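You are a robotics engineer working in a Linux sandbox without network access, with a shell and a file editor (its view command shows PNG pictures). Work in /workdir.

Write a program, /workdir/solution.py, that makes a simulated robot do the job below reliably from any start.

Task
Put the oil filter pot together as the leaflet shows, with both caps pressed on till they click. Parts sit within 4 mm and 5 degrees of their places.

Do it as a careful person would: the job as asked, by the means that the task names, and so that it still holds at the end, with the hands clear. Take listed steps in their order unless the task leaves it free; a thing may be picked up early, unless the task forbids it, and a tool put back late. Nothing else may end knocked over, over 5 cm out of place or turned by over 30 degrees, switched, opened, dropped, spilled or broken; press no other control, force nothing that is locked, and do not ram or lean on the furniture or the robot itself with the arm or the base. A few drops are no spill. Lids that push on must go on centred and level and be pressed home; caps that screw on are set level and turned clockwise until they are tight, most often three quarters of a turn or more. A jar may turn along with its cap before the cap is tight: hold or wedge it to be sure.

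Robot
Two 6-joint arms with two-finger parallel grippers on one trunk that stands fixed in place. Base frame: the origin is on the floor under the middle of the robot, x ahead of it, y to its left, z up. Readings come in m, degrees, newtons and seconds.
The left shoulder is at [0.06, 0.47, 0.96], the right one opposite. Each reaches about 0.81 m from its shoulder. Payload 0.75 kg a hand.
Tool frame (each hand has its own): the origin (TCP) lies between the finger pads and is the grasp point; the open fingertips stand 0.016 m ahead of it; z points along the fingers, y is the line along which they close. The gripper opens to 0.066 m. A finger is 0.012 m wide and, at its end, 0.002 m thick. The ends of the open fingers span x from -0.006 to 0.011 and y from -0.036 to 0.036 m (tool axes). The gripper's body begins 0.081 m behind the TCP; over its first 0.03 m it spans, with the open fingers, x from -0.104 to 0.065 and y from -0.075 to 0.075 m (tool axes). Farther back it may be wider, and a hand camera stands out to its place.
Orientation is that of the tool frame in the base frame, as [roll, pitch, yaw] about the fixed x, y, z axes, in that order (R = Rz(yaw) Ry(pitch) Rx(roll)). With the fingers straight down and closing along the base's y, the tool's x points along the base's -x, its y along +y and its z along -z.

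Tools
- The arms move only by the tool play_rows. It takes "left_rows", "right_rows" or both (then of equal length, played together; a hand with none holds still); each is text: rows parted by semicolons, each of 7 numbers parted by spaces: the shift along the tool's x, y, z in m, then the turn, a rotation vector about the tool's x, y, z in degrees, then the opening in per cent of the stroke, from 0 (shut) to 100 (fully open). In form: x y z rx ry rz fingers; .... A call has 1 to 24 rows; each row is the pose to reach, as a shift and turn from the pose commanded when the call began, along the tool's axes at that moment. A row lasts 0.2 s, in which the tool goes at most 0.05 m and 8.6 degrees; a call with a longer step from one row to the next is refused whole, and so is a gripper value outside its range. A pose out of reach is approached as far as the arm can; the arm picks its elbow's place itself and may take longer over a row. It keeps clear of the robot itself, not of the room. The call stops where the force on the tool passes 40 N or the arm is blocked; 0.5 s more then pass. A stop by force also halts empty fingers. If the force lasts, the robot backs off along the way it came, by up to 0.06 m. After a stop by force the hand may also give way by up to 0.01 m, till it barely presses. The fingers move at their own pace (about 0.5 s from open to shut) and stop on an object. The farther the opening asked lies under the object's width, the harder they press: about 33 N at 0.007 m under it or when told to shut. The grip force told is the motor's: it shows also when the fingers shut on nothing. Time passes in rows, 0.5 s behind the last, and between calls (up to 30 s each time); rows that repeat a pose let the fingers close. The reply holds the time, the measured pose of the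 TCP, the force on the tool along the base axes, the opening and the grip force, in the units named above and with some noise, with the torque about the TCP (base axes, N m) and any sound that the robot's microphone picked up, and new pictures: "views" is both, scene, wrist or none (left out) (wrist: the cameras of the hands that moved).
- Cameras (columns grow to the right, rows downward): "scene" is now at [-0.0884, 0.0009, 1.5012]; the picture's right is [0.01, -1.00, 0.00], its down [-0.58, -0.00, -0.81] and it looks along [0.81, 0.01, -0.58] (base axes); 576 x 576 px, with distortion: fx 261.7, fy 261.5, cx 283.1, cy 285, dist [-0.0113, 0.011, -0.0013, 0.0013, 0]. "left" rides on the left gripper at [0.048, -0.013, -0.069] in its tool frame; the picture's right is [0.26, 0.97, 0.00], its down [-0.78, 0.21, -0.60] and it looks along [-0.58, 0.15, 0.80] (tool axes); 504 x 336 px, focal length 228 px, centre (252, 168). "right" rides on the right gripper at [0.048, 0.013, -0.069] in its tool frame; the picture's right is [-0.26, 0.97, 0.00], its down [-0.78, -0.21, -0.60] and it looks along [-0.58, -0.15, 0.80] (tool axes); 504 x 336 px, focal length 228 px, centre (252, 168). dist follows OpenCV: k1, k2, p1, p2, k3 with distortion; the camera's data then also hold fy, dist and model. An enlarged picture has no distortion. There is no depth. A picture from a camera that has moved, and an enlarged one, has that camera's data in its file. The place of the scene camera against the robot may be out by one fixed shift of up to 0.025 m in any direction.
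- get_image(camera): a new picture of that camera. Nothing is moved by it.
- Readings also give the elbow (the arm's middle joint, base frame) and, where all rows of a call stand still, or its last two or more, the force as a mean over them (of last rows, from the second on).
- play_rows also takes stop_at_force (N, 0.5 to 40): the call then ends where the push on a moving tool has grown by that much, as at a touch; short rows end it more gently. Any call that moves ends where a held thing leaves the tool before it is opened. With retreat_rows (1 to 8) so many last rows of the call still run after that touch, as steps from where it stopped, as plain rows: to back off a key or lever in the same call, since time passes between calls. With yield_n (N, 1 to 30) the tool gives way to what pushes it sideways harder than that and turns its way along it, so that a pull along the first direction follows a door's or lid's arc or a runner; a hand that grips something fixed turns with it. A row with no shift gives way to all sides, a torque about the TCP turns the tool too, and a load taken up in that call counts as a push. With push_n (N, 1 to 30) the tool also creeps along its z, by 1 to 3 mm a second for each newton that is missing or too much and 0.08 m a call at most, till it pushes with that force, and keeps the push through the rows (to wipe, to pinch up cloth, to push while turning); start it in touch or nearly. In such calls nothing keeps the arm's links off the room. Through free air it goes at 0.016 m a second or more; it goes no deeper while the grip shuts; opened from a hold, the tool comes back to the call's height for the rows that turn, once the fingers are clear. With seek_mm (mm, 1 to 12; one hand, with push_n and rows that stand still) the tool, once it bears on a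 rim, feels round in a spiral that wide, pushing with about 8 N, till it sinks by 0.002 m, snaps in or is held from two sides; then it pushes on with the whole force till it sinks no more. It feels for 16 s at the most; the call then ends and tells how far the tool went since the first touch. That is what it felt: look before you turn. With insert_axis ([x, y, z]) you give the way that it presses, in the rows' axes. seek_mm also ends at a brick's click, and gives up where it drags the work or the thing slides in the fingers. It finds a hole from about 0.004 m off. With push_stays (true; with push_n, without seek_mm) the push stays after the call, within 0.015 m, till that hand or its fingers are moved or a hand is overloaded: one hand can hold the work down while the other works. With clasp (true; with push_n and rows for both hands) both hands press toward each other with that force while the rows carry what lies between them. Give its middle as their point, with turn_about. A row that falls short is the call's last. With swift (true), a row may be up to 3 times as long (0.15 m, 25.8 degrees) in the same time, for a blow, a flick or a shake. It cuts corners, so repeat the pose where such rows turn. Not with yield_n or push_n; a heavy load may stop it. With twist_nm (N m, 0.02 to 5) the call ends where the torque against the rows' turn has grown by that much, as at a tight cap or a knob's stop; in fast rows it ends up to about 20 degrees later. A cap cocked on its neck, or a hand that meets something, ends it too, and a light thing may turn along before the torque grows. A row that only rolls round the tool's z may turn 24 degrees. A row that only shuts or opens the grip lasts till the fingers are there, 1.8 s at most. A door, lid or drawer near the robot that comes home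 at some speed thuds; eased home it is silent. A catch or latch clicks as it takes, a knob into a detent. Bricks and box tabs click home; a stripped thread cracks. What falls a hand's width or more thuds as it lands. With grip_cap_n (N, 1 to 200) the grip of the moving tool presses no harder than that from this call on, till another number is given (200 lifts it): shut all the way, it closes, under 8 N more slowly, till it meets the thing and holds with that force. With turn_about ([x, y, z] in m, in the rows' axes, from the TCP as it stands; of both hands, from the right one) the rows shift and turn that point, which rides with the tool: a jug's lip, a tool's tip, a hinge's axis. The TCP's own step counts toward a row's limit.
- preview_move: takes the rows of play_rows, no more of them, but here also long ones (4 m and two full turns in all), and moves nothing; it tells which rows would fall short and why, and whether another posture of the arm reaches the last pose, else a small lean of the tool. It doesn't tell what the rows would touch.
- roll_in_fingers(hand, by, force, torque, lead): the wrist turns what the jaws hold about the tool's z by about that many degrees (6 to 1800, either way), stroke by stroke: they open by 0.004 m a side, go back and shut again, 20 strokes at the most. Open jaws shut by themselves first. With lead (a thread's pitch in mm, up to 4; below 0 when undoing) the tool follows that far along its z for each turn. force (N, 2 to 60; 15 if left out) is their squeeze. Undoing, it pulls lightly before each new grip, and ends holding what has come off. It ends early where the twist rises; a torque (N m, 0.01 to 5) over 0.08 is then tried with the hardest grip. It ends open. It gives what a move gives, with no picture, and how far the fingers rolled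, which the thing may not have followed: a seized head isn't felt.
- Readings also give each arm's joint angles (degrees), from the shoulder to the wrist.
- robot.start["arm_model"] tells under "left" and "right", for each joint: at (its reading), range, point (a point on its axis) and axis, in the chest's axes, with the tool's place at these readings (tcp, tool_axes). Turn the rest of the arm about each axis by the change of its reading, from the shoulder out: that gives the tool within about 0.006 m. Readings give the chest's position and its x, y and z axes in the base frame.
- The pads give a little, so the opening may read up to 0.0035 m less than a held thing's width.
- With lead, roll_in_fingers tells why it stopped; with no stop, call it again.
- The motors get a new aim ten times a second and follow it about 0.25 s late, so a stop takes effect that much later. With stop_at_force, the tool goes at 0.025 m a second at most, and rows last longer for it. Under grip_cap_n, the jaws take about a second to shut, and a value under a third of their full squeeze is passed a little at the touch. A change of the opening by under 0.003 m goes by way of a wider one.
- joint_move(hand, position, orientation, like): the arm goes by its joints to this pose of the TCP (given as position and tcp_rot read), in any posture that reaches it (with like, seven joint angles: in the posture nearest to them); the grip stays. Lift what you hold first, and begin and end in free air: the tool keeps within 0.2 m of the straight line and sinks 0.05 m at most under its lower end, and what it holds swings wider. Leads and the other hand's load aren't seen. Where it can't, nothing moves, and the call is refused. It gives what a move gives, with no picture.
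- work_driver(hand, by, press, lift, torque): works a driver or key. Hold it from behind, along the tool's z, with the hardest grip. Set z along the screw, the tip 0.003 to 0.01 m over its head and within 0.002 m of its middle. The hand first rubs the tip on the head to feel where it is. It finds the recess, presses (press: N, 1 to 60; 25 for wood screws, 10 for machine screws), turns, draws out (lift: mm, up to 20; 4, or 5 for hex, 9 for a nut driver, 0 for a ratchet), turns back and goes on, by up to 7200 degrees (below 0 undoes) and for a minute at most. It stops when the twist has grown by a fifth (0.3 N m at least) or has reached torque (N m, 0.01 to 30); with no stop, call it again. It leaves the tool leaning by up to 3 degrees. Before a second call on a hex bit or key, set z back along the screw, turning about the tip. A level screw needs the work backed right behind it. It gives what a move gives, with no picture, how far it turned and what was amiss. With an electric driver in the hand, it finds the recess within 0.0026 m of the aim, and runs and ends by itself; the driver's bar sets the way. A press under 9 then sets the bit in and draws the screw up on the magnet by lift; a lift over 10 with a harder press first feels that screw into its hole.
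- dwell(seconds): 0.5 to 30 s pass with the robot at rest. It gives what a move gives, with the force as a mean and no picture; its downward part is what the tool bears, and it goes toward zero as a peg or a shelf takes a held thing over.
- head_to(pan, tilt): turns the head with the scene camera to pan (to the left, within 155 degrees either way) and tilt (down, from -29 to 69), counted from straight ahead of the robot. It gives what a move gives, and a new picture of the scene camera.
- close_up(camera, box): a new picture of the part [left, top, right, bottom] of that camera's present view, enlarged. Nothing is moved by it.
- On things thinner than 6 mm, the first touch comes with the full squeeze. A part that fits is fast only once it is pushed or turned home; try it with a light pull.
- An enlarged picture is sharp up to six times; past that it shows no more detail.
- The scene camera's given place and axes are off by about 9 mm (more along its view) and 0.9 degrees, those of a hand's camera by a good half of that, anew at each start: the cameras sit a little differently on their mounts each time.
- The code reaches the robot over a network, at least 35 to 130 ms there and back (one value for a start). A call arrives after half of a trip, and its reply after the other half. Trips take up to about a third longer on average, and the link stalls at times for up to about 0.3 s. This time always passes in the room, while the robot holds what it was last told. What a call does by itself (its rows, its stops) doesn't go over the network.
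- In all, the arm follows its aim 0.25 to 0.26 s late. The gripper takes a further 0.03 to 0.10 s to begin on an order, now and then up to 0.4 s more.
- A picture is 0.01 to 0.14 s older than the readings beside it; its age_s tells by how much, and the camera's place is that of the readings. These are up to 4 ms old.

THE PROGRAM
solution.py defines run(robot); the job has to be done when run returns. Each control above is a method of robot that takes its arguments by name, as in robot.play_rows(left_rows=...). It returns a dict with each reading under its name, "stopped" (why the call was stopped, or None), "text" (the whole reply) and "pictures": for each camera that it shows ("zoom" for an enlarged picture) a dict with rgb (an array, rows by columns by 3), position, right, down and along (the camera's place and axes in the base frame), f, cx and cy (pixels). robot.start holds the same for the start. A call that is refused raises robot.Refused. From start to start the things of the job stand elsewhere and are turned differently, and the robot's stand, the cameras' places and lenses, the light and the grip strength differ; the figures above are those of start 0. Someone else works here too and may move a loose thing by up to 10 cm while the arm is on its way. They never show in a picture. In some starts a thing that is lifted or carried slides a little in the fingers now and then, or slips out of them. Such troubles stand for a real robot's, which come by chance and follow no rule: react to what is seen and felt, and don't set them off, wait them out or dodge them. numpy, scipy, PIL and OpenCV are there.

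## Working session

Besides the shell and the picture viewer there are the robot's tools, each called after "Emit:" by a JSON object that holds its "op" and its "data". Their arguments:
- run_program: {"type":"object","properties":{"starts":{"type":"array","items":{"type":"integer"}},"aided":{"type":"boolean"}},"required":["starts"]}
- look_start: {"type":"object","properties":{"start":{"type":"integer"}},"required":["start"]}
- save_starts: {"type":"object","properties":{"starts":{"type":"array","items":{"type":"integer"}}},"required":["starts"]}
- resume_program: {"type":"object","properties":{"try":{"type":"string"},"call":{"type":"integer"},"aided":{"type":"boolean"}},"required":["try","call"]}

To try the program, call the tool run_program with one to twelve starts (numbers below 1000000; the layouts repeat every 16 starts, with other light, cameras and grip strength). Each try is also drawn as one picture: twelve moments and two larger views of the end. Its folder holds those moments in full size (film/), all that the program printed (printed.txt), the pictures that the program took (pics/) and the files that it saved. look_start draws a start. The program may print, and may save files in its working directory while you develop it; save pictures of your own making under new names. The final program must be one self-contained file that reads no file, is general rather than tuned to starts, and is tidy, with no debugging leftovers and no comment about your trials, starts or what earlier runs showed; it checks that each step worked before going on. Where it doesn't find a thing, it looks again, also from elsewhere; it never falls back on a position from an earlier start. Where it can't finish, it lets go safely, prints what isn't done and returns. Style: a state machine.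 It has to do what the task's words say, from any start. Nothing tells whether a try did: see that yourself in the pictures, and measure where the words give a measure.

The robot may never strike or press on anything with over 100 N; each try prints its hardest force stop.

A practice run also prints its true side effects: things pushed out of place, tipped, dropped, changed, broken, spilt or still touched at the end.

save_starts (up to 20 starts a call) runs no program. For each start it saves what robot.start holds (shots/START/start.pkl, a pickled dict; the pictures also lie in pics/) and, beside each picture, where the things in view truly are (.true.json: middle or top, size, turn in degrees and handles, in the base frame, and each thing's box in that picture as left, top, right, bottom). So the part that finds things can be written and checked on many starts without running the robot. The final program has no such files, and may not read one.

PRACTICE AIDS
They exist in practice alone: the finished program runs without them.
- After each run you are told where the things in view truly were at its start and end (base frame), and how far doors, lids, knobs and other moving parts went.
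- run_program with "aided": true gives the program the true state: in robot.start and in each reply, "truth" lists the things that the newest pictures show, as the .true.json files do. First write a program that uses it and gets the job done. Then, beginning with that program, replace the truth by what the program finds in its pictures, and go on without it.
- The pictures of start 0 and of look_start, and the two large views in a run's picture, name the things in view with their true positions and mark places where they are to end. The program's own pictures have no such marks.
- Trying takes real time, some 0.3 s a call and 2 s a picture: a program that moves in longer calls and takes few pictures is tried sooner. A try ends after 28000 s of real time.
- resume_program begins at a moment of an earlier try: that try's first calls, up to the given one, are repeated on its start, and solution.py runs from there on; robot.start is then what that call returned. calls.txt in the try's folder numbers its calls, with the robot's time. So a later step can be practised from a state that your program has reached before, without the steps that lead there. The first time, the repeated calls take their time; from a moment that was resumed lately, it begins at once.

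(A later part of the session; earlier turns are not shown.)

```bash
cd /workdir; ls; ls dev; wc -l src/*.py; cat dev/mock.py; cat dev/lib.py; cat dev/mk.sh; cat dev/devrun.py
```

```text
dev
mont.py
pics
runs
shots
solution.py
src
src_ctx4_backup
start0
tab.py
base.py
c1.py
c2.py
c3.py
c4.py
c5.py
c6.py
cover.py
devrun.py
e1.py
e2.py
e3.py
e4.py
e5.py
e6.py
ed.py
f1.py
f2.py
f3.py
f4.py
fg.py
fg2.py
g1.py
g2.py
g3.py
g4.py
geo.py
geo2.py
geo3.py
lib.py
m1.py
m2.py
m3.py
m4.py
m5.py
m6.py
mk.sh
mock.py
off.py
p1.py
p2.py
p3.py
p4.py
s1.py
s2.py
s3.py
s4.py
s5.py
sk.py
t.py
top.py
v1.py
v2.py
vis0.py
   147 src/10_geometry.py
   191 src/20_shapes.py
    39 src/25_leaflet.py
   192 src/30_vision.py
   209 src/40_arm.py
    60 src/45_hand.py
   171 src/50_finding.py
   244 src/55_scene.py
   108 src/60_routes.py
   309 src/70_plans.py
   491 src/80_job.py
  2161 total
# a toy world for trying the state machine offline
from cover import *
import json
START=load('008_start9')[0]['r']
class Mock:
    class Refused(Exception): pass
    def __init__(s,k,seed=0,troubles=()):
        s.rng=np.random.default_rng(seed); s.T=layout(k); s.board=s.T.pop('board'); s.troubles=dict(troubles)
        if 'clamp cap' not in s.T: s.T['clamp cap']=frame((*(s.T['pot'][:2,3]+(.1,.02)),COUNTER_Z))
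        s.start=START; s.link=Link(s); s.arms={h:Hand(s.link,h) for h in('left','right')}
        s.q={h:a.joints for h,a in s.arms.items()}; s.cmd={h:a.reading for h,a in s.arms.items()}; s.gap={h:STROKE for h in s.arms}
        s.held={}; s.seated=[]; s.time=0; s.calls=0; s.pics=0; s.worst=(1,None); s.state=None; s.snapped=set(); s.carried=0
        s.scene=Scene(list(s.arms.values())); s.scene.board=s.board; s.scene.poses=s.T
    def pose(s,h): return s.arms[h].forward(s.q[h])
    def floor(s,n,P):
        if n in SEATS and level_distance(P,seat_pose(s.T['pot'],n))<.012:
            return s.T['pot'][2,3]+(SEATS[n].home if level_distance(P,seat_pose(s.T['pot'],n))<SEATS[n].play*MM else SEATS[n].entry)*MM
        return BOARD_Z if (np.abs(apply(inverse(s.board),P[:3,3])[:2])<BOARD_HALF).all() else COUNTER_Z
    def let_go(s,h,scatter=0):
        n,_=s.held.pop(h); P=s.T[n]; z=s.floor(n,P)
        if n in SEATS and abs(z-s.T['pot'][2,3]-SEATS[n].home*MM)<1e-6: s.T[n]=seat_pose(s.T['pot'],n); s.seated.append(n)
        else:
            if P[2,3]-z>.006: note('   MOCK fell',n,round((P[2,3]-z)*1000))
            s.T[n]=frame((*P[:2,3],z),about_z(bearing(P[:,0])))
            if scatter: s.displace(n,scatter)
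    def displace(s,n,d):
        for _ in range(2000):
            P=shifted(s.T[n],heading(s.rng.uniform(0,360))*s.rng.uniform(.3*d,d)); d+=.0001; P=frame((*P[:2,3],BOARD_Z),about_z(bearing(P[:,0])))
            if (np.abs(apply(inverse(s.board),P[:3,3])[:2])<BOARD_HALF-.5*SHAPES[n].radius).all() and all(np.linalg.norm(apply(p,sh.skin)[:,None,:2]-apply(P,SHAPES[n].skin)[:,:2],axis=2).min()>.01 and level_distance(p,P)>.06 for o,p in s.T.items() for sh in [SHAPES[o]] if o!=n and o not in s.seated and o not in [x[0] for x in s.held.values()]): break
        note('   MOCK moved',n,((P-s.T[n])[:3,3]*1000).round()); s.T[n]=P
        for o in s.seated: s.T[o]=seat_pose(s.T['pot'],o)
    def play_rows(s,left_rows=None,right_rows=None,stop_at_force=None,push_n=None,insert_axis=None):
        h='left' if left_rows else 'right'; a=s.arms[h]; rows=np.array([r.split() for r in (left_rows or right_rows).split(';')],float)
        assert len(rows)<=24; base=s.cmd[h]; last=np.eye(4); stopped=None; heard=None; s.calls+=1; s.time+=.5
        steps=[frame(r[:3],turn(r[3:6])) for r in rows]
        for p,q in zip([np.eye(4)]+steps,steps):
            d,ang=separation(p,q)
            if d>.05 or ang>8.6: raise s.Refused('step %.3f %.1f'%(d,ang))
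        for r,st in zip(rows,steps):
            s.time+=.2; s.cmd[h]=base@st; want=a.solve(s.cmd[h]); old=s.q[h]
            if (want<JOINT_LIMITS[0]-[3,3,20,3,4,3]).any() or (want>JOINT_LIMITS[1]+3).any(): note('   MOCK limit',want.round())
            band=DEAD_BAND*s.rng.uniform(.8,1.3,6); s.q[h]=np.clip(old,want-band,want+band); tool=s.pose(h)
            if h in s.held:
                n,ih=s.held[h]; P=tool@ih; low=s.floor(n,P)-P[2,3]
                if low>0 and P[2,3]<s.T[n][2,3]+1e-4:
                    tool=raised(tool,low); s.q[h]=a.solve(tool); P=tool@ih
                    if stop_at_force and low>.003: stopped='force'; s.cmd[h]=raised(s.cmd[h],low-.002)
                s.carried+=np.linalg.norm((P-s.T[n])[:3,3]); s.T[n]=P
                if push_n and push_n>=12 and n in CAPS and n not in s.snapped and level_distance(P,seat_pose(s.T['pot'],n))<SEATS[n].play*MM: heard='snap'; s.snapped.add(n)
                if s.troubles.get(n)=='slide' and s.carried>.08: del s.troubles[n]; s.held[h]=(n,frame((0,0,.005),about_y(12))@ih); note('   MOCK slide')
                if s.troubles.get(n)=='slip' and s.carried>.08: del s.troubles[n]; s.let_go(h,.04); s.gap[h]=0; stopped='left the tool'
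            elif not s.held:
                for n in list(s.troubles):
                    if s.troubles[n]=='move' and s.state=='APPROACH' and np.linalg.norm(tool[:3,3]-s.T[n][:3,3])<.16 and s.job.plan.name==n: del s.troubles[n]; s.displace(n,.1)
            if s.troubles.get('pot')=='move2' and s.state=='CARRY' and len(s.seated)==s.troubles.get('after',0): del s.troubles['pot']; s.displace('pot',.08)
            o=r[6]/100*STROKE
            if h in s.held and o>s.gap[h]: s.let_go(h); s.gap[h]=o
            elif h not in s.held and o<1e-6 and s.gap[h]>0:
                s.gap[h]=0
                for n,P in s.T.items():
                    p=apply(inverse(P),apply(tool,(PINCH_X,0,.012))); H=HANDLING[n]
                    if abs(np.hypot(*p[:2])-abs(H.offsets[0])*MM)<.012 and H.tips[0]*MM-.002<p[2]<H.top*MM+.004 and n not in s.seated[:-1]:
                        ih=inverse(tool)@P; ih[1,3]=np.sign(ih[1,3])*abs(H.offsets[0])*MM; s.held[h]=(n,ih); s.gap[h]=(H.width-1)*MM; s.carried=0
                        if n in s.seated: s.seated.remove(n)
            elif h not in s.held: s.gap[h]=o
            s.check(h,tool)
            if stopped: break
        R=dict(stopped=stopped,text='')
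        for k,a in s.arms.items(): R.update({k+'_position':s.pose(k)[:3,3],k+'_joint angles':np.insert(s.q[k],2,0),k+'_finger_gap':s.gap[k],k+'_ft_force':[0,0,0]})
        if heard: R['heard']=heard
        s.link.readings=R; return R
    def check(s,h,tool):
        n=s.held[h][0] if h in s.held else None; other='left' if h=='right' else 'right'
        near=s.state in('GRASP','RELEASE','SET_DOWN','INSERT','PRESS','INSPECT','RECOVER','ALIGN')
        skip=[n]+([s.job.plan.name] if near else [])
        B=[(SHAPES[o],p) for o,p in s.T.items() if o not in skip]+[(hand_shape(round(s.gap[other]/MM)),s.pose(other))]
        load=Plan(n,None,s.held[h][1],None,None,0,0) if n and s.state=='CARRY' else None
        c=clearance(s.scene,s.arms[h],[tool],s.gap[h],B,load)[0]
        if c<s.worst[0]: s.worst=(c,s.state,s.job.plan and s.job.plan.name,s.calls)
        if c<0: note('   MOCK touch',round(c*1000,1),s.state)
class LightView(Lens):
    def coarse(s,*a): return s
M=None
def look(hand,points=None):
    M.pics+=1; M.time+=.3; v=LightView(Hand.FOCAL,Hand.PICTURE/2,Hand.PICTURE,hand.pose@hand.mount); v.hand=hand; v.bystanders=[]
    for p in finger_pieces(hand.gap): v.hide(apply(hand.pose,p))
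    return v
Hand.look=look; Hand.close_up=lambda h,b:look(h); Hand.find_fingers=lambda *a:True
def truth(n): return seat_pose(M.T['pot'],'spout cap',0) if n=='spout' else M.T[n]
def seen_fit(view,n,noise=.0004):
    P=truth(n); others=[(BODIES[o] if n=='spout' else SHAPES[o],p) for o,p in M.T.items() if o!=n and not (n in M.seated+['pot'] and 0)]+view.bystanders
    pts,_,seen=visible_outline(view,BODIES[n],others)(P)
    if len(pts)<12 or np.linalg.norm(P[:3,3]-view.eye)>SIGHT: return Fit(P)
    return Fit(shifted(P,M.rng.normal(0,noise,3)),.85,seen,np.diag([1e-7]*3+[.2]*3))
def refine(view,shape,expected,error,tilt,others):
    n=next(k for k,v in BODIES.items() if v is shape); f=seen_fit(view,n)
    if np.abs((f.pose-expected)[:3,3]).max()>error+.002 or angle_between(f.pose[:3,2],expected[:3,2])>2.5*tilt+3: return Fit(expected)
    f.pose=frame(f.pose[:3,3],turn_onto(expected[:3,2],f.pose[:3,2])@expected[:3,:3]); return f
def recognise(s,view,n,around=None,radius=None):
    list(s.resting_places(n,.02,around,radius)); f=seen_fit(view,n,.001)
    if n in M.seated and n not in s.fitted: return []
    f.pose=frame(f.pose[:3,3],turn_onto(UP,f.pose[:3,2]))
    return [f] if f.seen>.45 and (around is None or np.linalg.norm((f.pose[:3,3]-around)[:2])<radius) else []
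Scene.recognise=recognise; Scene.looks_like=lambda *a:True; Scene.learn_colours=lambda *a:None
def find_large(s,V): s.poses={n:shifted(M.T[n],M.rng.normal(0,.0012,3)*[1,1,0]) for n in LARGE}
def find_spout(s,V): s.put('pot',frame(s.place('pot'),about_z(bearing(M.T['pot'][:,0])+M.rng.normal(0,1))))
def find_board(s,V): s.board=M.board
Scene.find_large,Scene.find_spout,Scene.find_board=find_large,find_spout,find_board
LOG=[]
def note(*a): LOG.append('%d '%(M.calls if M else 0)+' '.join(map(str,a)))
def trial(k,seed=0,troubles=()):
    global M
    LOG.clear(); M=Mock(k,seed,troubles); job=M.job=Job(M); st=State.CALIBRATE; t0=time.time(); import io,contextlib,traceback; out=io.StringIO()
    try:
      with contextlib.redirect_stdout(out):
        while st is not State.DONE: M.state=st.name; note('==',st.name,'%.0f'%(time.time()-t0)); st=job.step(st)
    except Exception: note(traceback.format_exc()); out.write('EXC '+traceback.format_exc()[-400:])
    open('/tmp/mock%d_%d.txt'%(k,seed),'w').write('\n'.join(LOG)+'\n')
    print(k,seed,dict(troubles),'OK' if M.seated==list(SEATS) else 'FAIL '+out.getvalue(),'sim %.0fs calls %d pics %d cpu %.0f'%(M.time,M.calls,M.pics,time.time()-t0),'worst %.1f'%(M.worst[0]*1000),M.worst[1:],'searches',sum('== SEARCH' in l for l in LOG),flush=True)
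if __name__=='__main__':
    for a in sys.argv[1:]:
        k,_,seed=a.partition(':'); seed=int(seed or 0); tr={}
        if seed:
            r=np.random.default_rng(seed*100+int(k)); tr={str(n):str(r.choice(['move','slip','slide'])) for n in r.choice(list(SEATS),3,replace=False)}
            if seed%2==0: tr.update(pot='move2',after=int(r.integers(0,8)))
        trial(int(k),seed,tr)
import glob,pickle,sys,os,time
for f in sorted(glob.glob('/workdir/src/*.py')): exec(compile(open(f).read(),f,'exec'))
def note(*a): print(*a)
def sketch(*a): pass
def load(run):
    d=glob.glob(f'/workdir/runs/{run}*')[0]
    L=pickle.load(open(d+'/log.pkl','rb'))
    for e in L:
        for p in (e['r'].get('pictures') or {}).values():
            if 'png' in p: p['rgb']=cv2.imdecode(p.pop('png'),1)
    return L
def sv(f,im): cv2.imwrite(f,im[...,::-1])
def dots(v,Xs,k=1,col=(0,255,0),im=None):
    if im is None: im=cv2.resize(v.rgb,None,fx=k,fy=k,interpolation=cv2.INTER_CUBIC)
    for X in Xs:
        for u in (v.project(X)+.5)*k-.5:
            if np.all(np.abs(u)<5000): cv2.circle(im,(int(u[0]*16),int(u[1]*16)),10,col,-1,cv2.LINE_AA,4)
    return im
def tile(ims,cols,w=None):
    if w: ims=[cv2.resize(i,(w,int(i.shape[0]*w/i.shape[1])),interpolation=cv2.INTER_AREA) for i in ims]
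    H=max(i.shape[0] for i in ims); W=max(i.shape[1] for i in ims)
    M=np.zeros((H*((len(ims)+cols-1)//cols),W*cols,3),np.uint8)
    for k,i in enumerate(ims): M[(k//cols)*H:(k//cols)*H+i.shape[0],(k%cols)*W:(k%cols)*W+i.shape[1]]=i
    return M
np.set_printoptions(suppress=True,linewidth=200,legacy='1.25')
#!/bin/bash
# usage: mk.sh [-r RUN CALL [STATE]] [extra.py ...]
cd /workdir; : > /tmp/resume.py
if [ "$1" = "-r" ]; then python3 - "$2" "$3" > /tmp/resume.py <<'P'
import sys,glob,pickle,base64
S=pickle.load(open(glob.glob(f'/workdir/runs/{sys.argv[1]}*')[0]+'/snaps.pkl','rb'))
c,_,st=sys.argv[2].partition(':')
s=[s for s in S if s[0]==int(c) and (not st or s[1]==st)][0]; print('RESUME = %r'%base64.b64encode(pickle.dumps(s))); print('resume',s[:2],file=sys.stderr)
P
shift 3; fi
cat src/*.py "$@" /tmp/resume.py dev/devrun.py > solution.py; python3 -c "import ast;ast.parse(open('solution.py').read())"


# ---- development wrapper (not part of the final program)
import pickle as _pickle, base64 as _b64, time as _time, traceback as _tb
np.set_printoptions(suppress=True, linewidth=200, legacy='1.25')
class Recorder:
    def __init__(s, robot):
        s._r = robot; s.start = robot.start; s.Refused = robot.Refused; s.log = []; s.truth = {}; s.tag = None; s.notes = []; s.snaps = []; s.sketches = []
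        s._note('start', {}, robot.start)
    def _note(s, name, kw, r):
        r = dict(r); r['pictures'] = {c: {**{k: v for k, v in p.items() if k != 'rgb'}, 'png': cv2.imencode('.png', p['rgb'])[1]} for c, p in (r.get('pictures') or {}).items()}
        s.log.append(dict(name=name, kw=kw, r=r, tag=s.tag))
        if r.get('heard'): note('HEARD', r['heard'])
        for k in r:
            if 'reach' in k: note('REACH', k, r[k])
    def __getattr__(s, name):
        def call(**kw):
            r = getattr(s._r, name)(**kw); s._note(name, kw, r); return r
        return call
    def save(s):
        _pickle.dump(s.log, open('log.pkl', 'wb')); _pickle.dump(s.snaps, open('snaps.pkl', 'wb')); _pickle.dump(s.sketches, open('sketches.pkl', 'wb'))
        open('notes.txt', 'w').write('\n'.join(s.notes) + '\n')
_rec = None
_first = 0
def note(*a):
    if _rec: _rec.notes.append('%d ' % (len(_rec.log) - 1 + _first) + ' '.join(map(str, a)))
def sketch(view, name, fit, others):
    p = visible_outline(view, BODIES[name], others)(fit.pose)[0]
    _rec.sketches.append((len(_rec.log) - 1, name, view.project(apply(fit.pose, p)), fit.pose, view.pose))
def _freeze(x):
    if isinstance(x, Hand): return ('hand', x.side)
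    if isinstance(x, Plan): return ('plan', {k: _freeze(v) for k, v in vars(x).items()})
    if isinstance(x, list): return [_freeze(v) for v in x]
    if isinstance(x, Counter): return ('counter', {(str(k[0]), k[1]): v for k, v in x.items()})
    if isinstance(x, Exception): return str(x)
    return x
def _thaw(x, job):
    if isinstance(x, list): return [_thaw(v, job) for v in x]
    if isinstance(x, tuple) and x and isinstance(x[0], str):
        if x[0] == 'hand': return next(h for h in job.hands if h.side == x[1])
        if x[0] == 'plan': return Plan(**{k: _thaw(v, job) for k, v in x[1].items()})
        if x[0] == 'counter': return Counter({(State[k[0][6:]] if k[0].startswith('State.') else k[0], k[1]): v for k, v in x[1].items()})
    return x
def _snap(job):
    return _pickle.dumps(dict(job={k: _freeze(v) for k, v in vars(job).items() if k not in ('hands', 'scene', 'link')},
        scene={k: v for k, v in vars(job.scene).items() if k != 'hands'}, link=dict(sounds=job.link.sounds, holds=job.link.holds),
        hands=[{k: v for k, v in vars(h).items() if k != 'link'} for h in job.hands]))
def _restore(robot, blob):
    d = _pickle.loads(blob); start = robot.start
    robot.start = {**start, 'pictures': {s: dict(position=[0, 0, 0], right=[1, 0, 0], down=[0, 1, 0], along=[0, 0, 1]) for s in ('left', 'right')}}
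    job = Job(robot)
    for h, v in zip(job.hands, d['hands']): vars(h).update(v)
    vars(job.scene).update(d['scene']); vars(job.link).update(d['link']); vars(job).update({k: _thaw(v, job) for k, v in d['job'].items()})
    return job
def run(robot):
    global _rec, _first
    _rec = Recorder(robot); t0 = _time.time()
    try:
        if 'RESUME' in globals():
            _first, state, blob, readings = _pickle.loads(_b64.b64decode(RESUME)); state = State[state]
            if 'left_position' not in _rec.start: _rec.start = {**readings, **_rec.start}
            job = _restore(_rec, blob)
        else: job, state = Job(_rec), State.CALIBRATE
        while state is not State.DONE:
            _rec.tag = state.name; _rec.snaps.append((len(_rec.log) - 1 + _first, state.name, _snap(job), {k: v for k, v in job.link.readings.items() if k != 'pictures'}))
            note('==', state.name, '%.0fs cpu %.0f' % (_time.time() - t0, _time.process_time()))
            if 'STOP' in globals() and STOP(job, state): break
            state = job.step(state)
        note('END', job.trouble)
    except Exception:
        note(_tb.format_exc()); raise
    finally: _rec.save()
```

```bash
cd /workdir; cat src/80_job.py
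```

```text
# ---------------------------------------------------------------- the job

# Tool poses as x, y, z, azimuth and lean: where each hand waits, and from where it first looks over the board.
PARKED = {'left': (0.34, 0.50, 1.30, -15, 65), 'right': (0.30, -0.36, 1.32, 20, 65)}
SURVEY = {'left': [(0.34, 0.30, 1.18, -90, 30), (0.48, 0.31, 1.15, -80, 10), (0.42, 0.42, 1.17, -90, 0),
                   (0.39, 0.37, 1.16, 50, -10), (0.47, 0.38, 1.19, 100, -20)],
          'right': [(0.28, -0.23, 1.18, 20, 15), (0.32, -0.23, 1.2, 0, 15), (0.32, -0.15, 1.14, 70, 0),
                    (0.41, -0.17, 1.14, 80, 15)]}
# How often a state may be entered for one part.
PATIENCE = 24


class State(Enum):
    CALIBRATE = auto()
    SURVEY = auto()
    CHOOSE = auto()
    SEARCH = auto()
    APPROACH = auto()
    GRASP = auto()
    SET_DOWN = auto()
    CARRY = auto()
    ALIGN = auto()
    INSERT = auto()
    PRESS = auto()
    RELEASE = auto()
    INSPECT = auto()
    RECOVER = auto()
    GIVE_UP = auto()
    WITHDRAW = auto()
    DONE = auto()


def stance(x, y, z, azimuth, lean):
    return frame((x, y, z), tool_rotation(azimuth, lean))


def rim_points(name, pose, rims=None):
    """Points just outside a part's rims."""
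    return np.vstack([apply(pose, circle(radius + 0.002, height + 0.002, 12)) for radius, height in SHAPES[name].rims[:rims]])


class Job:
    """The state machine. Each state is a method of that name, which gives the next state.

    plan is the carry at hand, host the pose of its seat as the working hand sees it, and watching the hands that look on.
    """

    def __init__(self, robot):
        self.link = Link(robot)
        self.hands = [Hand(self.link, side) for side in ('left', 'right')]
        self.scene = Scene(self.hands)
        self.plan = self.host = self.pot_goal = self.trouble = None
        self.watching, self.counts = [], Counter()

    def step(self, state):
        try:
            if self.count(state) > PATIENCE:
                raise Trouble(f'the step {state.name} did not work in {PATIENCE} tries')
            return getattr(self, state.name.lower())()
        except Dropped:
            return State.WITHDRAW if self.trouble else State.RECOVER
        except Trouble as trouble:
            print(f'Trouble: {trouble}.')
            self.trouble = trouble
            return {State.GIVE_UP: State.WITHDRAW, State.WITHDRAW: State.DONE}.get(state, State.GIVE_UP)

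    def count(self, event):
        """Count an event, and tell how often it has happened since the last part was fitted."""
        self.counts[event, len(self.scene.fitted)] += 1
        return self.counts[event, len(self.scene.fitted)]

    # -- moving and looking

    def go(self, hand, goal):
        """Bring a hand to a pose by a free way, and check that it got there."""
        scene, plan = self.scene, self.plan
        for _ in range(3):
            corners, spare = route(scene, hand, goal, self.obstacles(hand), plan if hand.holding else None)
            note('go', hand.side, corners and len(corners), round(spare * 1000) if corners else None)
            if spare < -0.025:
                break
            stopped = hand.swing(corners)
            if separation(hand.pose, goal)[0] < 0.02:
                return
            note('short', stopped, self.link.readings['text'][-300:])
            if stopped:
                hand.slide(raised(hand.pose, 0.05))
        raise Trouble(f'the {hand.side} hand finds no free way')

    def obstacles(self, hand):
        scene, plan = self.scene, self.plan
        if self.link.holds:
            scene.put(plan.name, plan.part)
        return scene.others(plan.name if hand.holding else None) + scene.partner(hand).bodies

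    def travel(self, hand, goal, *beyond):
        """Like go, but the other hand first makes room on the way there and for the poses beyond."""
        scene, partner, load = self.scene, self.scene.partner(hand), self.plan if hand.holding else None
        if not partner.holding and separation(partner.pose, stance(*PARKED[partner.side]))[0] > 0.05:
            way = [blend(hand.pose, goal, share) for share in (0.25, 0.5, 0.75, 1)] + list(beyond)
            rooms = [clearance(scene, hand, way, STROKE, bodies, load) for bodies in (partner.bodies, [])]
            if (rooms[0] < np.minimum(rooms[1], 0.015)).any():
                self.go(partner, stance(*PARKED[partner.side]))
        self.go(hand, goal)

    def face(self, hand, points, handy, taken=()):
        """Bring a free hand to where it sees these points well."""
        self.obstacles(hand)
        merit, tool, seen = viewpoint(self.scene, hand, points, np.ones(len(points)), handy, taken)
        note('face', hand.side, round(merit, 2), seen is not None and seen.mean().round(2))
        hand.opening = STROKE
        if tool is not None and separation(tool, hand.pose)[0] > 0.002:
            self.travel(hand, tool)

    def look(self, hand, points=None):
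        view = hand.look(points)
        view.bystanders = self.scene.partner(hand).bodies
        return view

    def look_closely(self, hand, name, pose):
        """The pose of a part that is expected at about this one, from an enlarged picture; None if it isn't there."""
        shape = SHAPES[name]
        view = self.look(hand, np.vstack([apply(pose, circle(shape.radius + 0.018, z, 12)) for z in (0, shape.height)]))
        found = self.scene.pinpoint(view, name, pose)
        note('closely', hand.side, name, found is not None and ((pose_vector(found) - pose_vector(pose)) * [1e3, 1e3, 1e3, 1, 1]).round(1))
        sketch(view, name, Fit(pose if found is None else found), [])
        return found

    # -- the part and its seat

    @property
    def seat(self):
        return SEATS[self.plan.name]

    def on_axis(self, height):
        """The point on the seat's axis at a height in mm above the pot's foot."""
        return apply(self.host, UP * (height - home_height(self.seat.host)) * MM)

    def height_of(self, part):
        return apply(inverse(self.host), part[:3, 3])[2] / MM + home_height(self.seat.host)

    def offset_of(self, part):
        """The shift that brings a part's foot onto the seat's axis."""
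        return self.on_axis(self.height_of(part)) - part[:3, 3]

    def misfit_of(self, part):
        """How far a part is off the seat's axis, in mm and in degrees."""
        return np.linalg.norm(self.offset_of(part)) / MM, angle_between(part[:3, 2], self.host[:3, 2])

    def over_seat(self, height):
        """The tool's pose that holds the part level on its seat's axis at this height."""
        part = self.plan.part
        return self.plan.tool_for(frame(self.on_axis(height), turn_onto(part[:3, 2], self.host[:3, 2]) @ part[:3, :3]))

    def measure(self, part, error):
        """See where a part and its seat are. Gives the part's pose, or None, and whether the seat was seen."""
        plan, scene = self.plan, self.scene
        names, expected, sightings = (plan.name, self.seat.host), [part, self.host], []
        for hand in self.watching:
            foreign, poses = hand is not plan.hand, list(expected)
            view = self.look(hand, np.vstack([rim_points(*pair) for pair in zip(names, poses)]))
            for index, name in enumerate(names):
                others = scene.before(view, *names, 'pot') + [(SHAPES[names[1 - index]], poses[1 - index])]
                others += [(BODIES['pot'], scene.poses['pot'])] * ('pot' not in names)
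                fit = refine(view, BODIES[name], poses[index], error + 0.004 * foreign, (5, 1.5)[index], others)
                if index == 0 and fit.support < 0.6 and plan.hand.holding:
                    fit = max([fit] + [refine(view, BODIES[name], pose, 0.012, 6, others) for pose in plan.swivels()],
                              key=lambda fit: fit.support * (fit.seen > 0.2))
                note('  ', hand.side, name, 'sup %.2f seen %.2f' % (fit.support, fit.seen), ((pose_vector(fit.pose) - pose_vector(expected[index])) * [1e3, 1e3, 1e3, 1, 1]).round(1))
                sketch(view, name, fit, others)
                if fit.support > 0.55 and fit.seen > 0.2:
                    poses[index] = fit.pose
                    sightings.append((index, SHAPES[name].radius, view, fit, foreign))
        seen = [index for index, *_ in sightings]
        part, self.host = combine(expected, [[0.01] * 3 + [10, 10], [error] * 3 + [0.7, 0.7]], sightings)
        note('measured', seen, (self.offset_of(part) * 1000).round(1), round(self.height_of(part), 1), round(self.misfit_of(part)[1], 1))
        return part if 0 in seen else None, 1 in seen

    def call_observer(self):
        """Bring the other hand to where it sees the part and its seat."""
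        plan, observer = self.plan, self.scene.partner(self.plan.hand)
        worker = hand_shape(round(HANDLING[plan.name].opening))
        taken = [(worker, plan.tool_for(plan.goal)), (worker, raised(plan.hand.pose, 0.02))]
        self.face(observer, np.vstack([rim_points(plan.name, plan.part, 2), rim_points(self.seat.host, self.host, 2),
                                       rim_points(self.seat.host, self.host, 1)]), observer.pose, taken)
        self.watching = [plan.hand, observer]

    def lose(self, name):
        self.scene.lost.add(name)
        return State.CHOOSE

    # -- the states

    def calibrate(self):
        """Find how each camera sits on its hand."""
        for hand in self.hands:
            for swerve in (0, -25, 25):
                x, y, z, azimuth, lean = PARKED[hand.side]
                hand.swing([hand.joints_for(stance(x, y, z, azimuth + swerve, lean - abs(swerve)))])
                if hand.find_fingers(hand.look(), False) and hand.find_fingers(hand.close_up([102, 30, 402, 230]), True):
                    break
            else:
                raise Trouble(f"the {hand.side} camera doesn't show the fingers")
        return State.SURVEY

    def survey(self):
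        """Look over the board, calibrate the arms, and find the parts."""
        scene, views = self.scene, []
        for shift in ((0, 0, 0), (0.03, -0.05, 0.01), (-0.03, 0.05, 0.03)):
            for hand in self.hands:
                for spot in SURVEY[hand.side]:
                    hand.swing([lifted(hand, shifted(stance(*spot), shift), 0)])
                    views.append(hand.look())
            scene.find_large(views)
            if all(name in scene.poses for name in LARGE):
                break
        if 'pot' not in scene.poses:
            raise Trouble("the pot isn't to be seen")
        scene.find_spout(views)
        scene.find_board(views)
        scene.learn_colours(views)
        for name in SMALL:
            scene.find_small(views, name)
        scene.lost.update(name for name in SEATS if name not in scene.poses)
        note({name: (pose[:3, 3] * 1000).round().tolist() for name, pose in scene.poses.items()}, scene.lost)
        return State.CHOOSE

    def choose(self):
        """Decide what to carry next, and where to."""
        scene = self.scene
        if scene.lost:
            return State.SEARCH
        if not scene.pending:
            return State.WITHDRAW
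        name, plan = scene.pending[0], None
        if self.link.holds:
            plan = plan_held(scene, self.plan)
        elif not scene.fitted and self.counts['pot moved', 0] < 3:
            plan, self.pot_goal = plan_ahead(scene, self.pot_goal)
        if not plan and not self.link.holds:
            plan = plan_part(scene, name)
        if not plan:
            raise Trouble(f'there is no way to bring the {name} to its place')
        self.plan = plan
        note('PLAN', plan.name, plan.hand.side, plan.final, round(plan.cost, 1), 'lean', round(180 - tilt_of(plan.in_hand)), (plan.goal[:3, 3] * 1000).round())
        if self.link.holds:
            return State.CARRY if plan.final else State.SET_DOWN
        return State.APPROACH

    def search(self):
        """Look for a lost part, first near where it was and then everywhere, till a close look confirms it."""
        scene = self.scene
        name = next(name for name in SHAPES if name in scene.lost)
        shown = scene.crown if name == 'pot' else name
        spots = np.vstack([feet for _, feet in scene.resting_places(shown, 0.03)][:1]) + UP * (SHAPES[shown].height + 0.004)
        chances = 0.02 + 0.05 * (np.abs(apply(inverse(scene.board), spots)[:, 0]) < 0.16)
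        if name in scene.poses:
            chances += np.interp(np.linalg.norm((spots - scene.place(name))[:, :2], axis=1), (0.02, 0.05, 0.11, 0.15), (8, 1, 1, 0))
        for _ in range(14):
            apart = np.linalg.norm(spots[:, None] - spots, axis=2)
            near = apart[((apart < 0.1) @ chances).argmax()] < 0.16
            choices = [(*viewpoint(scene, hand, spots[near], chances[near], hand.pose), hand)
                       for hand in self.hands if not hand.holding]
            merit, tool, seen, hand = max(choices, key=lambda choice: choice[0])
            chances[near] *= 0.7
            if tool is None:
                continue
            chances[np.flatnonzero(near)[seen]] *= 0.2
            note('search', name, hand.side, round(merit, 2), seen.mean().round(2), np.average(spots[near], 0).round(2))
            hand.opening = STROKE
            if separation(tool, hand.pose)[0] > 0.002:
                self.travel(hand, tool)
            view = self.look(hand)
            for fit in scene.recognise(view, shown)[:2]:
                found = self.look_closely(hand, shown, fit.pose)
                if found is not None:
                    scene.put(name, found @ frame(-UP * home_height(shown) * MM) if name == 'pot' else found)
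                    if name == 'pot':
                        scene.find_spout([view])
                    return State.CHOOSE
        raise Trouble(f"the {name} isn't to be found")

    def approach(self):
        """Bring the open hand over the part, and check that the part lies as was thought."""
        plan, scene = self.plan, self.scene
        hand, name = plan.hand, plan.name
        hover, rim = backed_off(plan.tool_for(plan.start), name), rim_points(name, plan.start, 1)
        hand.opening = STROKE
        in_sight = visible_from(hand, [hover], rim, scene.sure_others(name)).mean() > 0.6
        if in_sight:
            self.travel(hand, hover, plan.tool_for(plan.start))
        else:
            self.face(hand, rim, hover)
        found = self.look_closely(hand, name, plan.start)
        if found is None:
            return self.lose(name)
        scene.put(name, found)
        distance, angle = separation(found, plan.start)
        if distance > 0.008 or angle > 6:
            return State.CHOOSE
        plan.start = found
        if not in_sight:
            self.travel(hand, backed_off(plan.tool_for(found), name), plan.tool_for(found))
        return State.GRASP

    def grasp(self):
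        """Go down round the part, grip it, and lift it."""
        plan = self.plan
        hand, name, handling, pick = plan.hand, plan.name, HANDLING[plan.name], plan.tool_for(plan.start)
        hand.opening = handling.opening * MM
        hand.settle(backed_off(pick, name, 0.8), 2 * MM, 3)
        hand.slide(backed_off(pick, name, 0.5))
        stopped = hand.slide(raised(pick, 0.003), 0.025, stop_at_force=12)
        if not stopped or separation(hand.pose, pick)[0] < 0.008:
            hand.settle(pick, 1.2 * MM, 3)
            hand.grip(handling.width * MM)
        note('down', bool(stopped), ((hand.pose - pick)[:3, 3] * 1000).round(1), hand.gap, hand.holding)
        if not hand.holding:
            hand.open(handling.opening * MM)
            hand.slide(backed_off(pick, name))
            return self.lose(name)
        centred = plan.in_hand[1, 3]
        plan.in_hand = inverse(hand.pose) @ plan.start
        plan.in_hand[1, 3] = centred
        seated = name in SEATS and level_distance(plan.start, seat_pose(self.scene.poses['pot'], name)) < 0.03
        top = seat_pose(self.scene.poses['pot'], name, self.seat.entry + HEADROOM)[2, 3] if seated else 0
        hand.slide(raised(hand.pose, max(0.025, top - plan.start[2, 3])))
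        return State.CARRY if plan.final else State.SET_DOWN

    def set_down(self):
        """Put the part down on the board."""
        plan = self.plan
        hand, down = plan.hand, plan.tool_for(plan.goal)
        self.travel(hand, raised(down, 0.025), down)
        hand.slide(raised(down, 0.012))
        stopped = hand.slide(raised(down, -0.004), 0.025, stop_at_force=7)
        note('set down', bool(stopped), ((hand.pose - down)[:3, 3] * 1000).round(1), hand.gap)
        self.scene.put(plan.name, shifted(plan.goal, (plan.part - plan.goal)[:3, 3] * [1, 1, 0]))
        hand.open(HANDLING[plan.name].opening * MM)
        hand.slide(backed_off(hand.pose, plan.name))
        if plan.name == 'pot':
            self.count('pot moved')
            return self.lose('pot')
        return State.CHOOSE

    def carry(self):
        """Bring the part over its seat. The other hand looks on where the part hides its seat or has little play."""
        plan, pot = self.plan, self.scene.poses['pot']
        self.host = seat_pose(pot, plan.name, home_height(self.seat.host))
        self.watching, self.link.sounds = [plan.hand], []
        waiting = raised(plan.goal, (self.seat.entry + HEADROOM - self.height_of(plan.goal)) * MM)
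        self.travel(plan.hand, plan.tool_for(waiting), plan.tool_for(plan.goal))
        if plan.name in LARGE or self.seat.play < 3:
            self.call_observer()
        return State.ALIGN

    def align(self):
        """Measure how the part lies in the hand and over its seat, and correct till it is level and centred just above."""
        plan, seat, hand = self.plan, self.seat, self.plan.hand
        for turn_ in range(6):
            part, host_seen = self.measure(plan.part, 0.004 if turn_ else 0.009)
            if part is None or not (host_seen or turn_):
                return self.unseen(part)
            slid = separation(part, plan.part)
            plan.in_hand = inverse(hand.pose) @ part
            if slid[0] > 0.008 or slid[1] > 8:
                return State.CHOOSE
            (off, tilt), above = self.misfit_of(part), self.height_of(part) - seat.entry
            if above < 11 and off < seat.play * (0.4 + 0.1 * turn_) and tilt < 2.5 + turn_ / 2:
                return State.INSERT
            if above > 10 or off > 5 or tilt > 2.5:
                for height in (13, 6):
                    hand.slide(self.over_seat(seat.entry + height))
            for _ in range(6):
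                if self.misfit_of(plan.part)[0] < 0.3 * seat.play:
                    break
                hand.nudge(plan.part[:3, 3], 0.8 * self.offset_of(plan.part))
                note('nudged', (self.offset_of(plan.part) * 1000).round(1), round(self.height_of(plan.part), 1))
        hand.slide(self.over_seat(seat.entry + HEADROOM))
        return State.ALIGN

    def unseen(self, part):
        """What to do when the held part, or else its seat, didn't show."""
        plan = self.plan
        if len(self.watching) == 1:
            self.call_observer()
            return State.ALIGN
        if part is not None:
            return self.lose('pot')
        self.plan = plan_relay(self.scene, self.scene, plan.name, [plan.hold]) or plan
        return State.CARRY if self.plan.final else State.SET_DOWN

    def insert(self):
        """Lower the part onto its seat, and feel that it goes on."""
        plan, seat, hand = self.plan, self.seat, self.plan.hand
        depth = self.height_of(plan.goal) if seat.release else seat.home - 3
        for _ in range(3):
            stopped = hand.slide(shifted(hand.pose, self.on_axis(depth) - plan.part[:3, 3]), 0.02, stop_at_force=7)
            note('inserted', bool(stopped), round(self.height_of(plan.part), 1), round(depth, 1), self.link.readings[hand.side + '_ft_force'], (self.offset_of(plan.part) * 1000).round(1), self.link.clicked)
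            if not stopped or not seat.home + 3 < self.height_of(plan.part) < seat.entry - 3:
                break
        if self.height_of(plan.part) > max(seat.entry - 3.5, depth + 4):
            hand.slide(raised(hand.pose, (seat.entry + 12 - self.height_of(plan.part)) * MM))
            return State.ALIGN
        return State.PRESS if plan.name in CAPS else State.RELEASE

    def press(self):
        """Press a cap, harder and harder, till it clicks."""
        plan, seat, hand = self.plan, self.seat, self.plan.hand
        for force in (9, 12, 15, 18, 22):
            if self.link.clicked or self.height_of(plan.part) < seat.home - 4:
                break
            hand.push(-UP, force, 1.6)
            note('push', force, round(self.height_of(plan.part), 1), self.link.readings[hand.side + '_ft_force'], (self.offset_of(plan.part) * 1000).round(1), self.link.clicked)
        hand.push(-UP, 2, 1.6)
        note('eased', round(self.height_of(plan.part), 1), self.link.readings[hand.side + '_ft_force'], self.link.clicked)
        if self.link.clicked:
            return State.RELEASE
        hand.slide(raised(hand.pose, (seat.entry + HEADROOM - self.height_of(plan.part)) * MM))
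        return State.ALIGN

    def release(self):
        """Let go, and rise clear of the part."""
        plan, hand = self.plan, self.plan.hand
        hand.open(HANDLING[plan.name].opening * MM)
        hand.slide(raised(hand.pose, (self.seat.entry + HEADROOM + 10 - self.height_of(plan.part)) * MM))
        return State.INSPECT

    def inspect(self):
        """Check that the part sits in its place. One that lies amiss is picked up again."""
        plan, seat, scene = self.plan, self.seat, self.scene
        home = frame(self.on_axis(seat.home), self.host[:3, :3])
        scene.put(plan.name, home)
        plan.hand.open()
        part, _ = self.measure(home, 0.005)
        if part is None:
            self.face(plan.hand, rim_points(plan.name, home, 1), plan.hand.pose)
            part, _ = self.measure(home, 0.009)
        if part is None:
            sits = plan.name in CAPS and self.link.clicked
        else:
            (off, tilt), high = self.misfit_of(part), self.height_of(part) - seat.home
            sits = off < 4 and (high < 8 and tilt < 8 if plan.name in SMALL else high < 3 and tilt < 2.8)
            sits &= self.link.clicked or plan.name not in CAPS
            scene.put(plan.name, part)
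        note('SITS', plan.name, sits, self.link.clicked)
        if not sits:
            return self.lose(plan.name) if part is None else State.CHOOSE
        if seat.host != 'spout':
            scene.put('pot', shifted(scene.poses['pot'], (self.on_axis(0) - scene.place('pot')) * [1, 1, 0]))
        scene.fit(plan.name)
        return State.CHOOSE

    def recover(self):
        """After a part has slipped out: see whether it fell into place, else look for it below where it was lost."""
        plan, scene = self.plan, self.scene
        hand, part = plan.hand, plan.part
        note('DROPPED', plan.name, (part[:3, 3] * 1000).round(), self.link.readings['stopped'], self.link.sounds)
        hand.open(HANDLING[plan.name].opening * MM)
        if plan.final and level_distance(part, plan.goal) < 0.015:
            hand.slide(raised(hand.pose, max(self.seat.entry + HEADROOM + 10 - self.height_of(part), 0) * MM))
            return State.INSPECT
        hand.slide(raised(hand.pose, 0.03))
        scene.put(plan.name, frame((*part[:2, 3], BOARD_Z)))
        return self.lose(plan.name)

    def give_up(self):
        """Put down what a hand still holds."""
        if self.link.holds:
            self.plan = plan_set_aside(self.scene, self.plan)
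            self.set_down()
        return State.WITHDRAW

    def withdraw(self):
        """Take the hands clear, and tell what isn't done."""
        if self.scene.pending:
            print('Not done:', ', '.join(self.scene.pending) + ' not in place.')
        else:
            print('Done: all parts are in place, and both caps have clicked.')
        for hand in self.hands if self.scene.board is not None else ():
            if not hand.holding:
                self.go(hand, stance(*PARKED[hand.side]))
        return State.DONE


def run(robot):
    job, state = Job(robot), State.CALIBRATE
    while state is not State.DONE:
        state = job.step(state)
```

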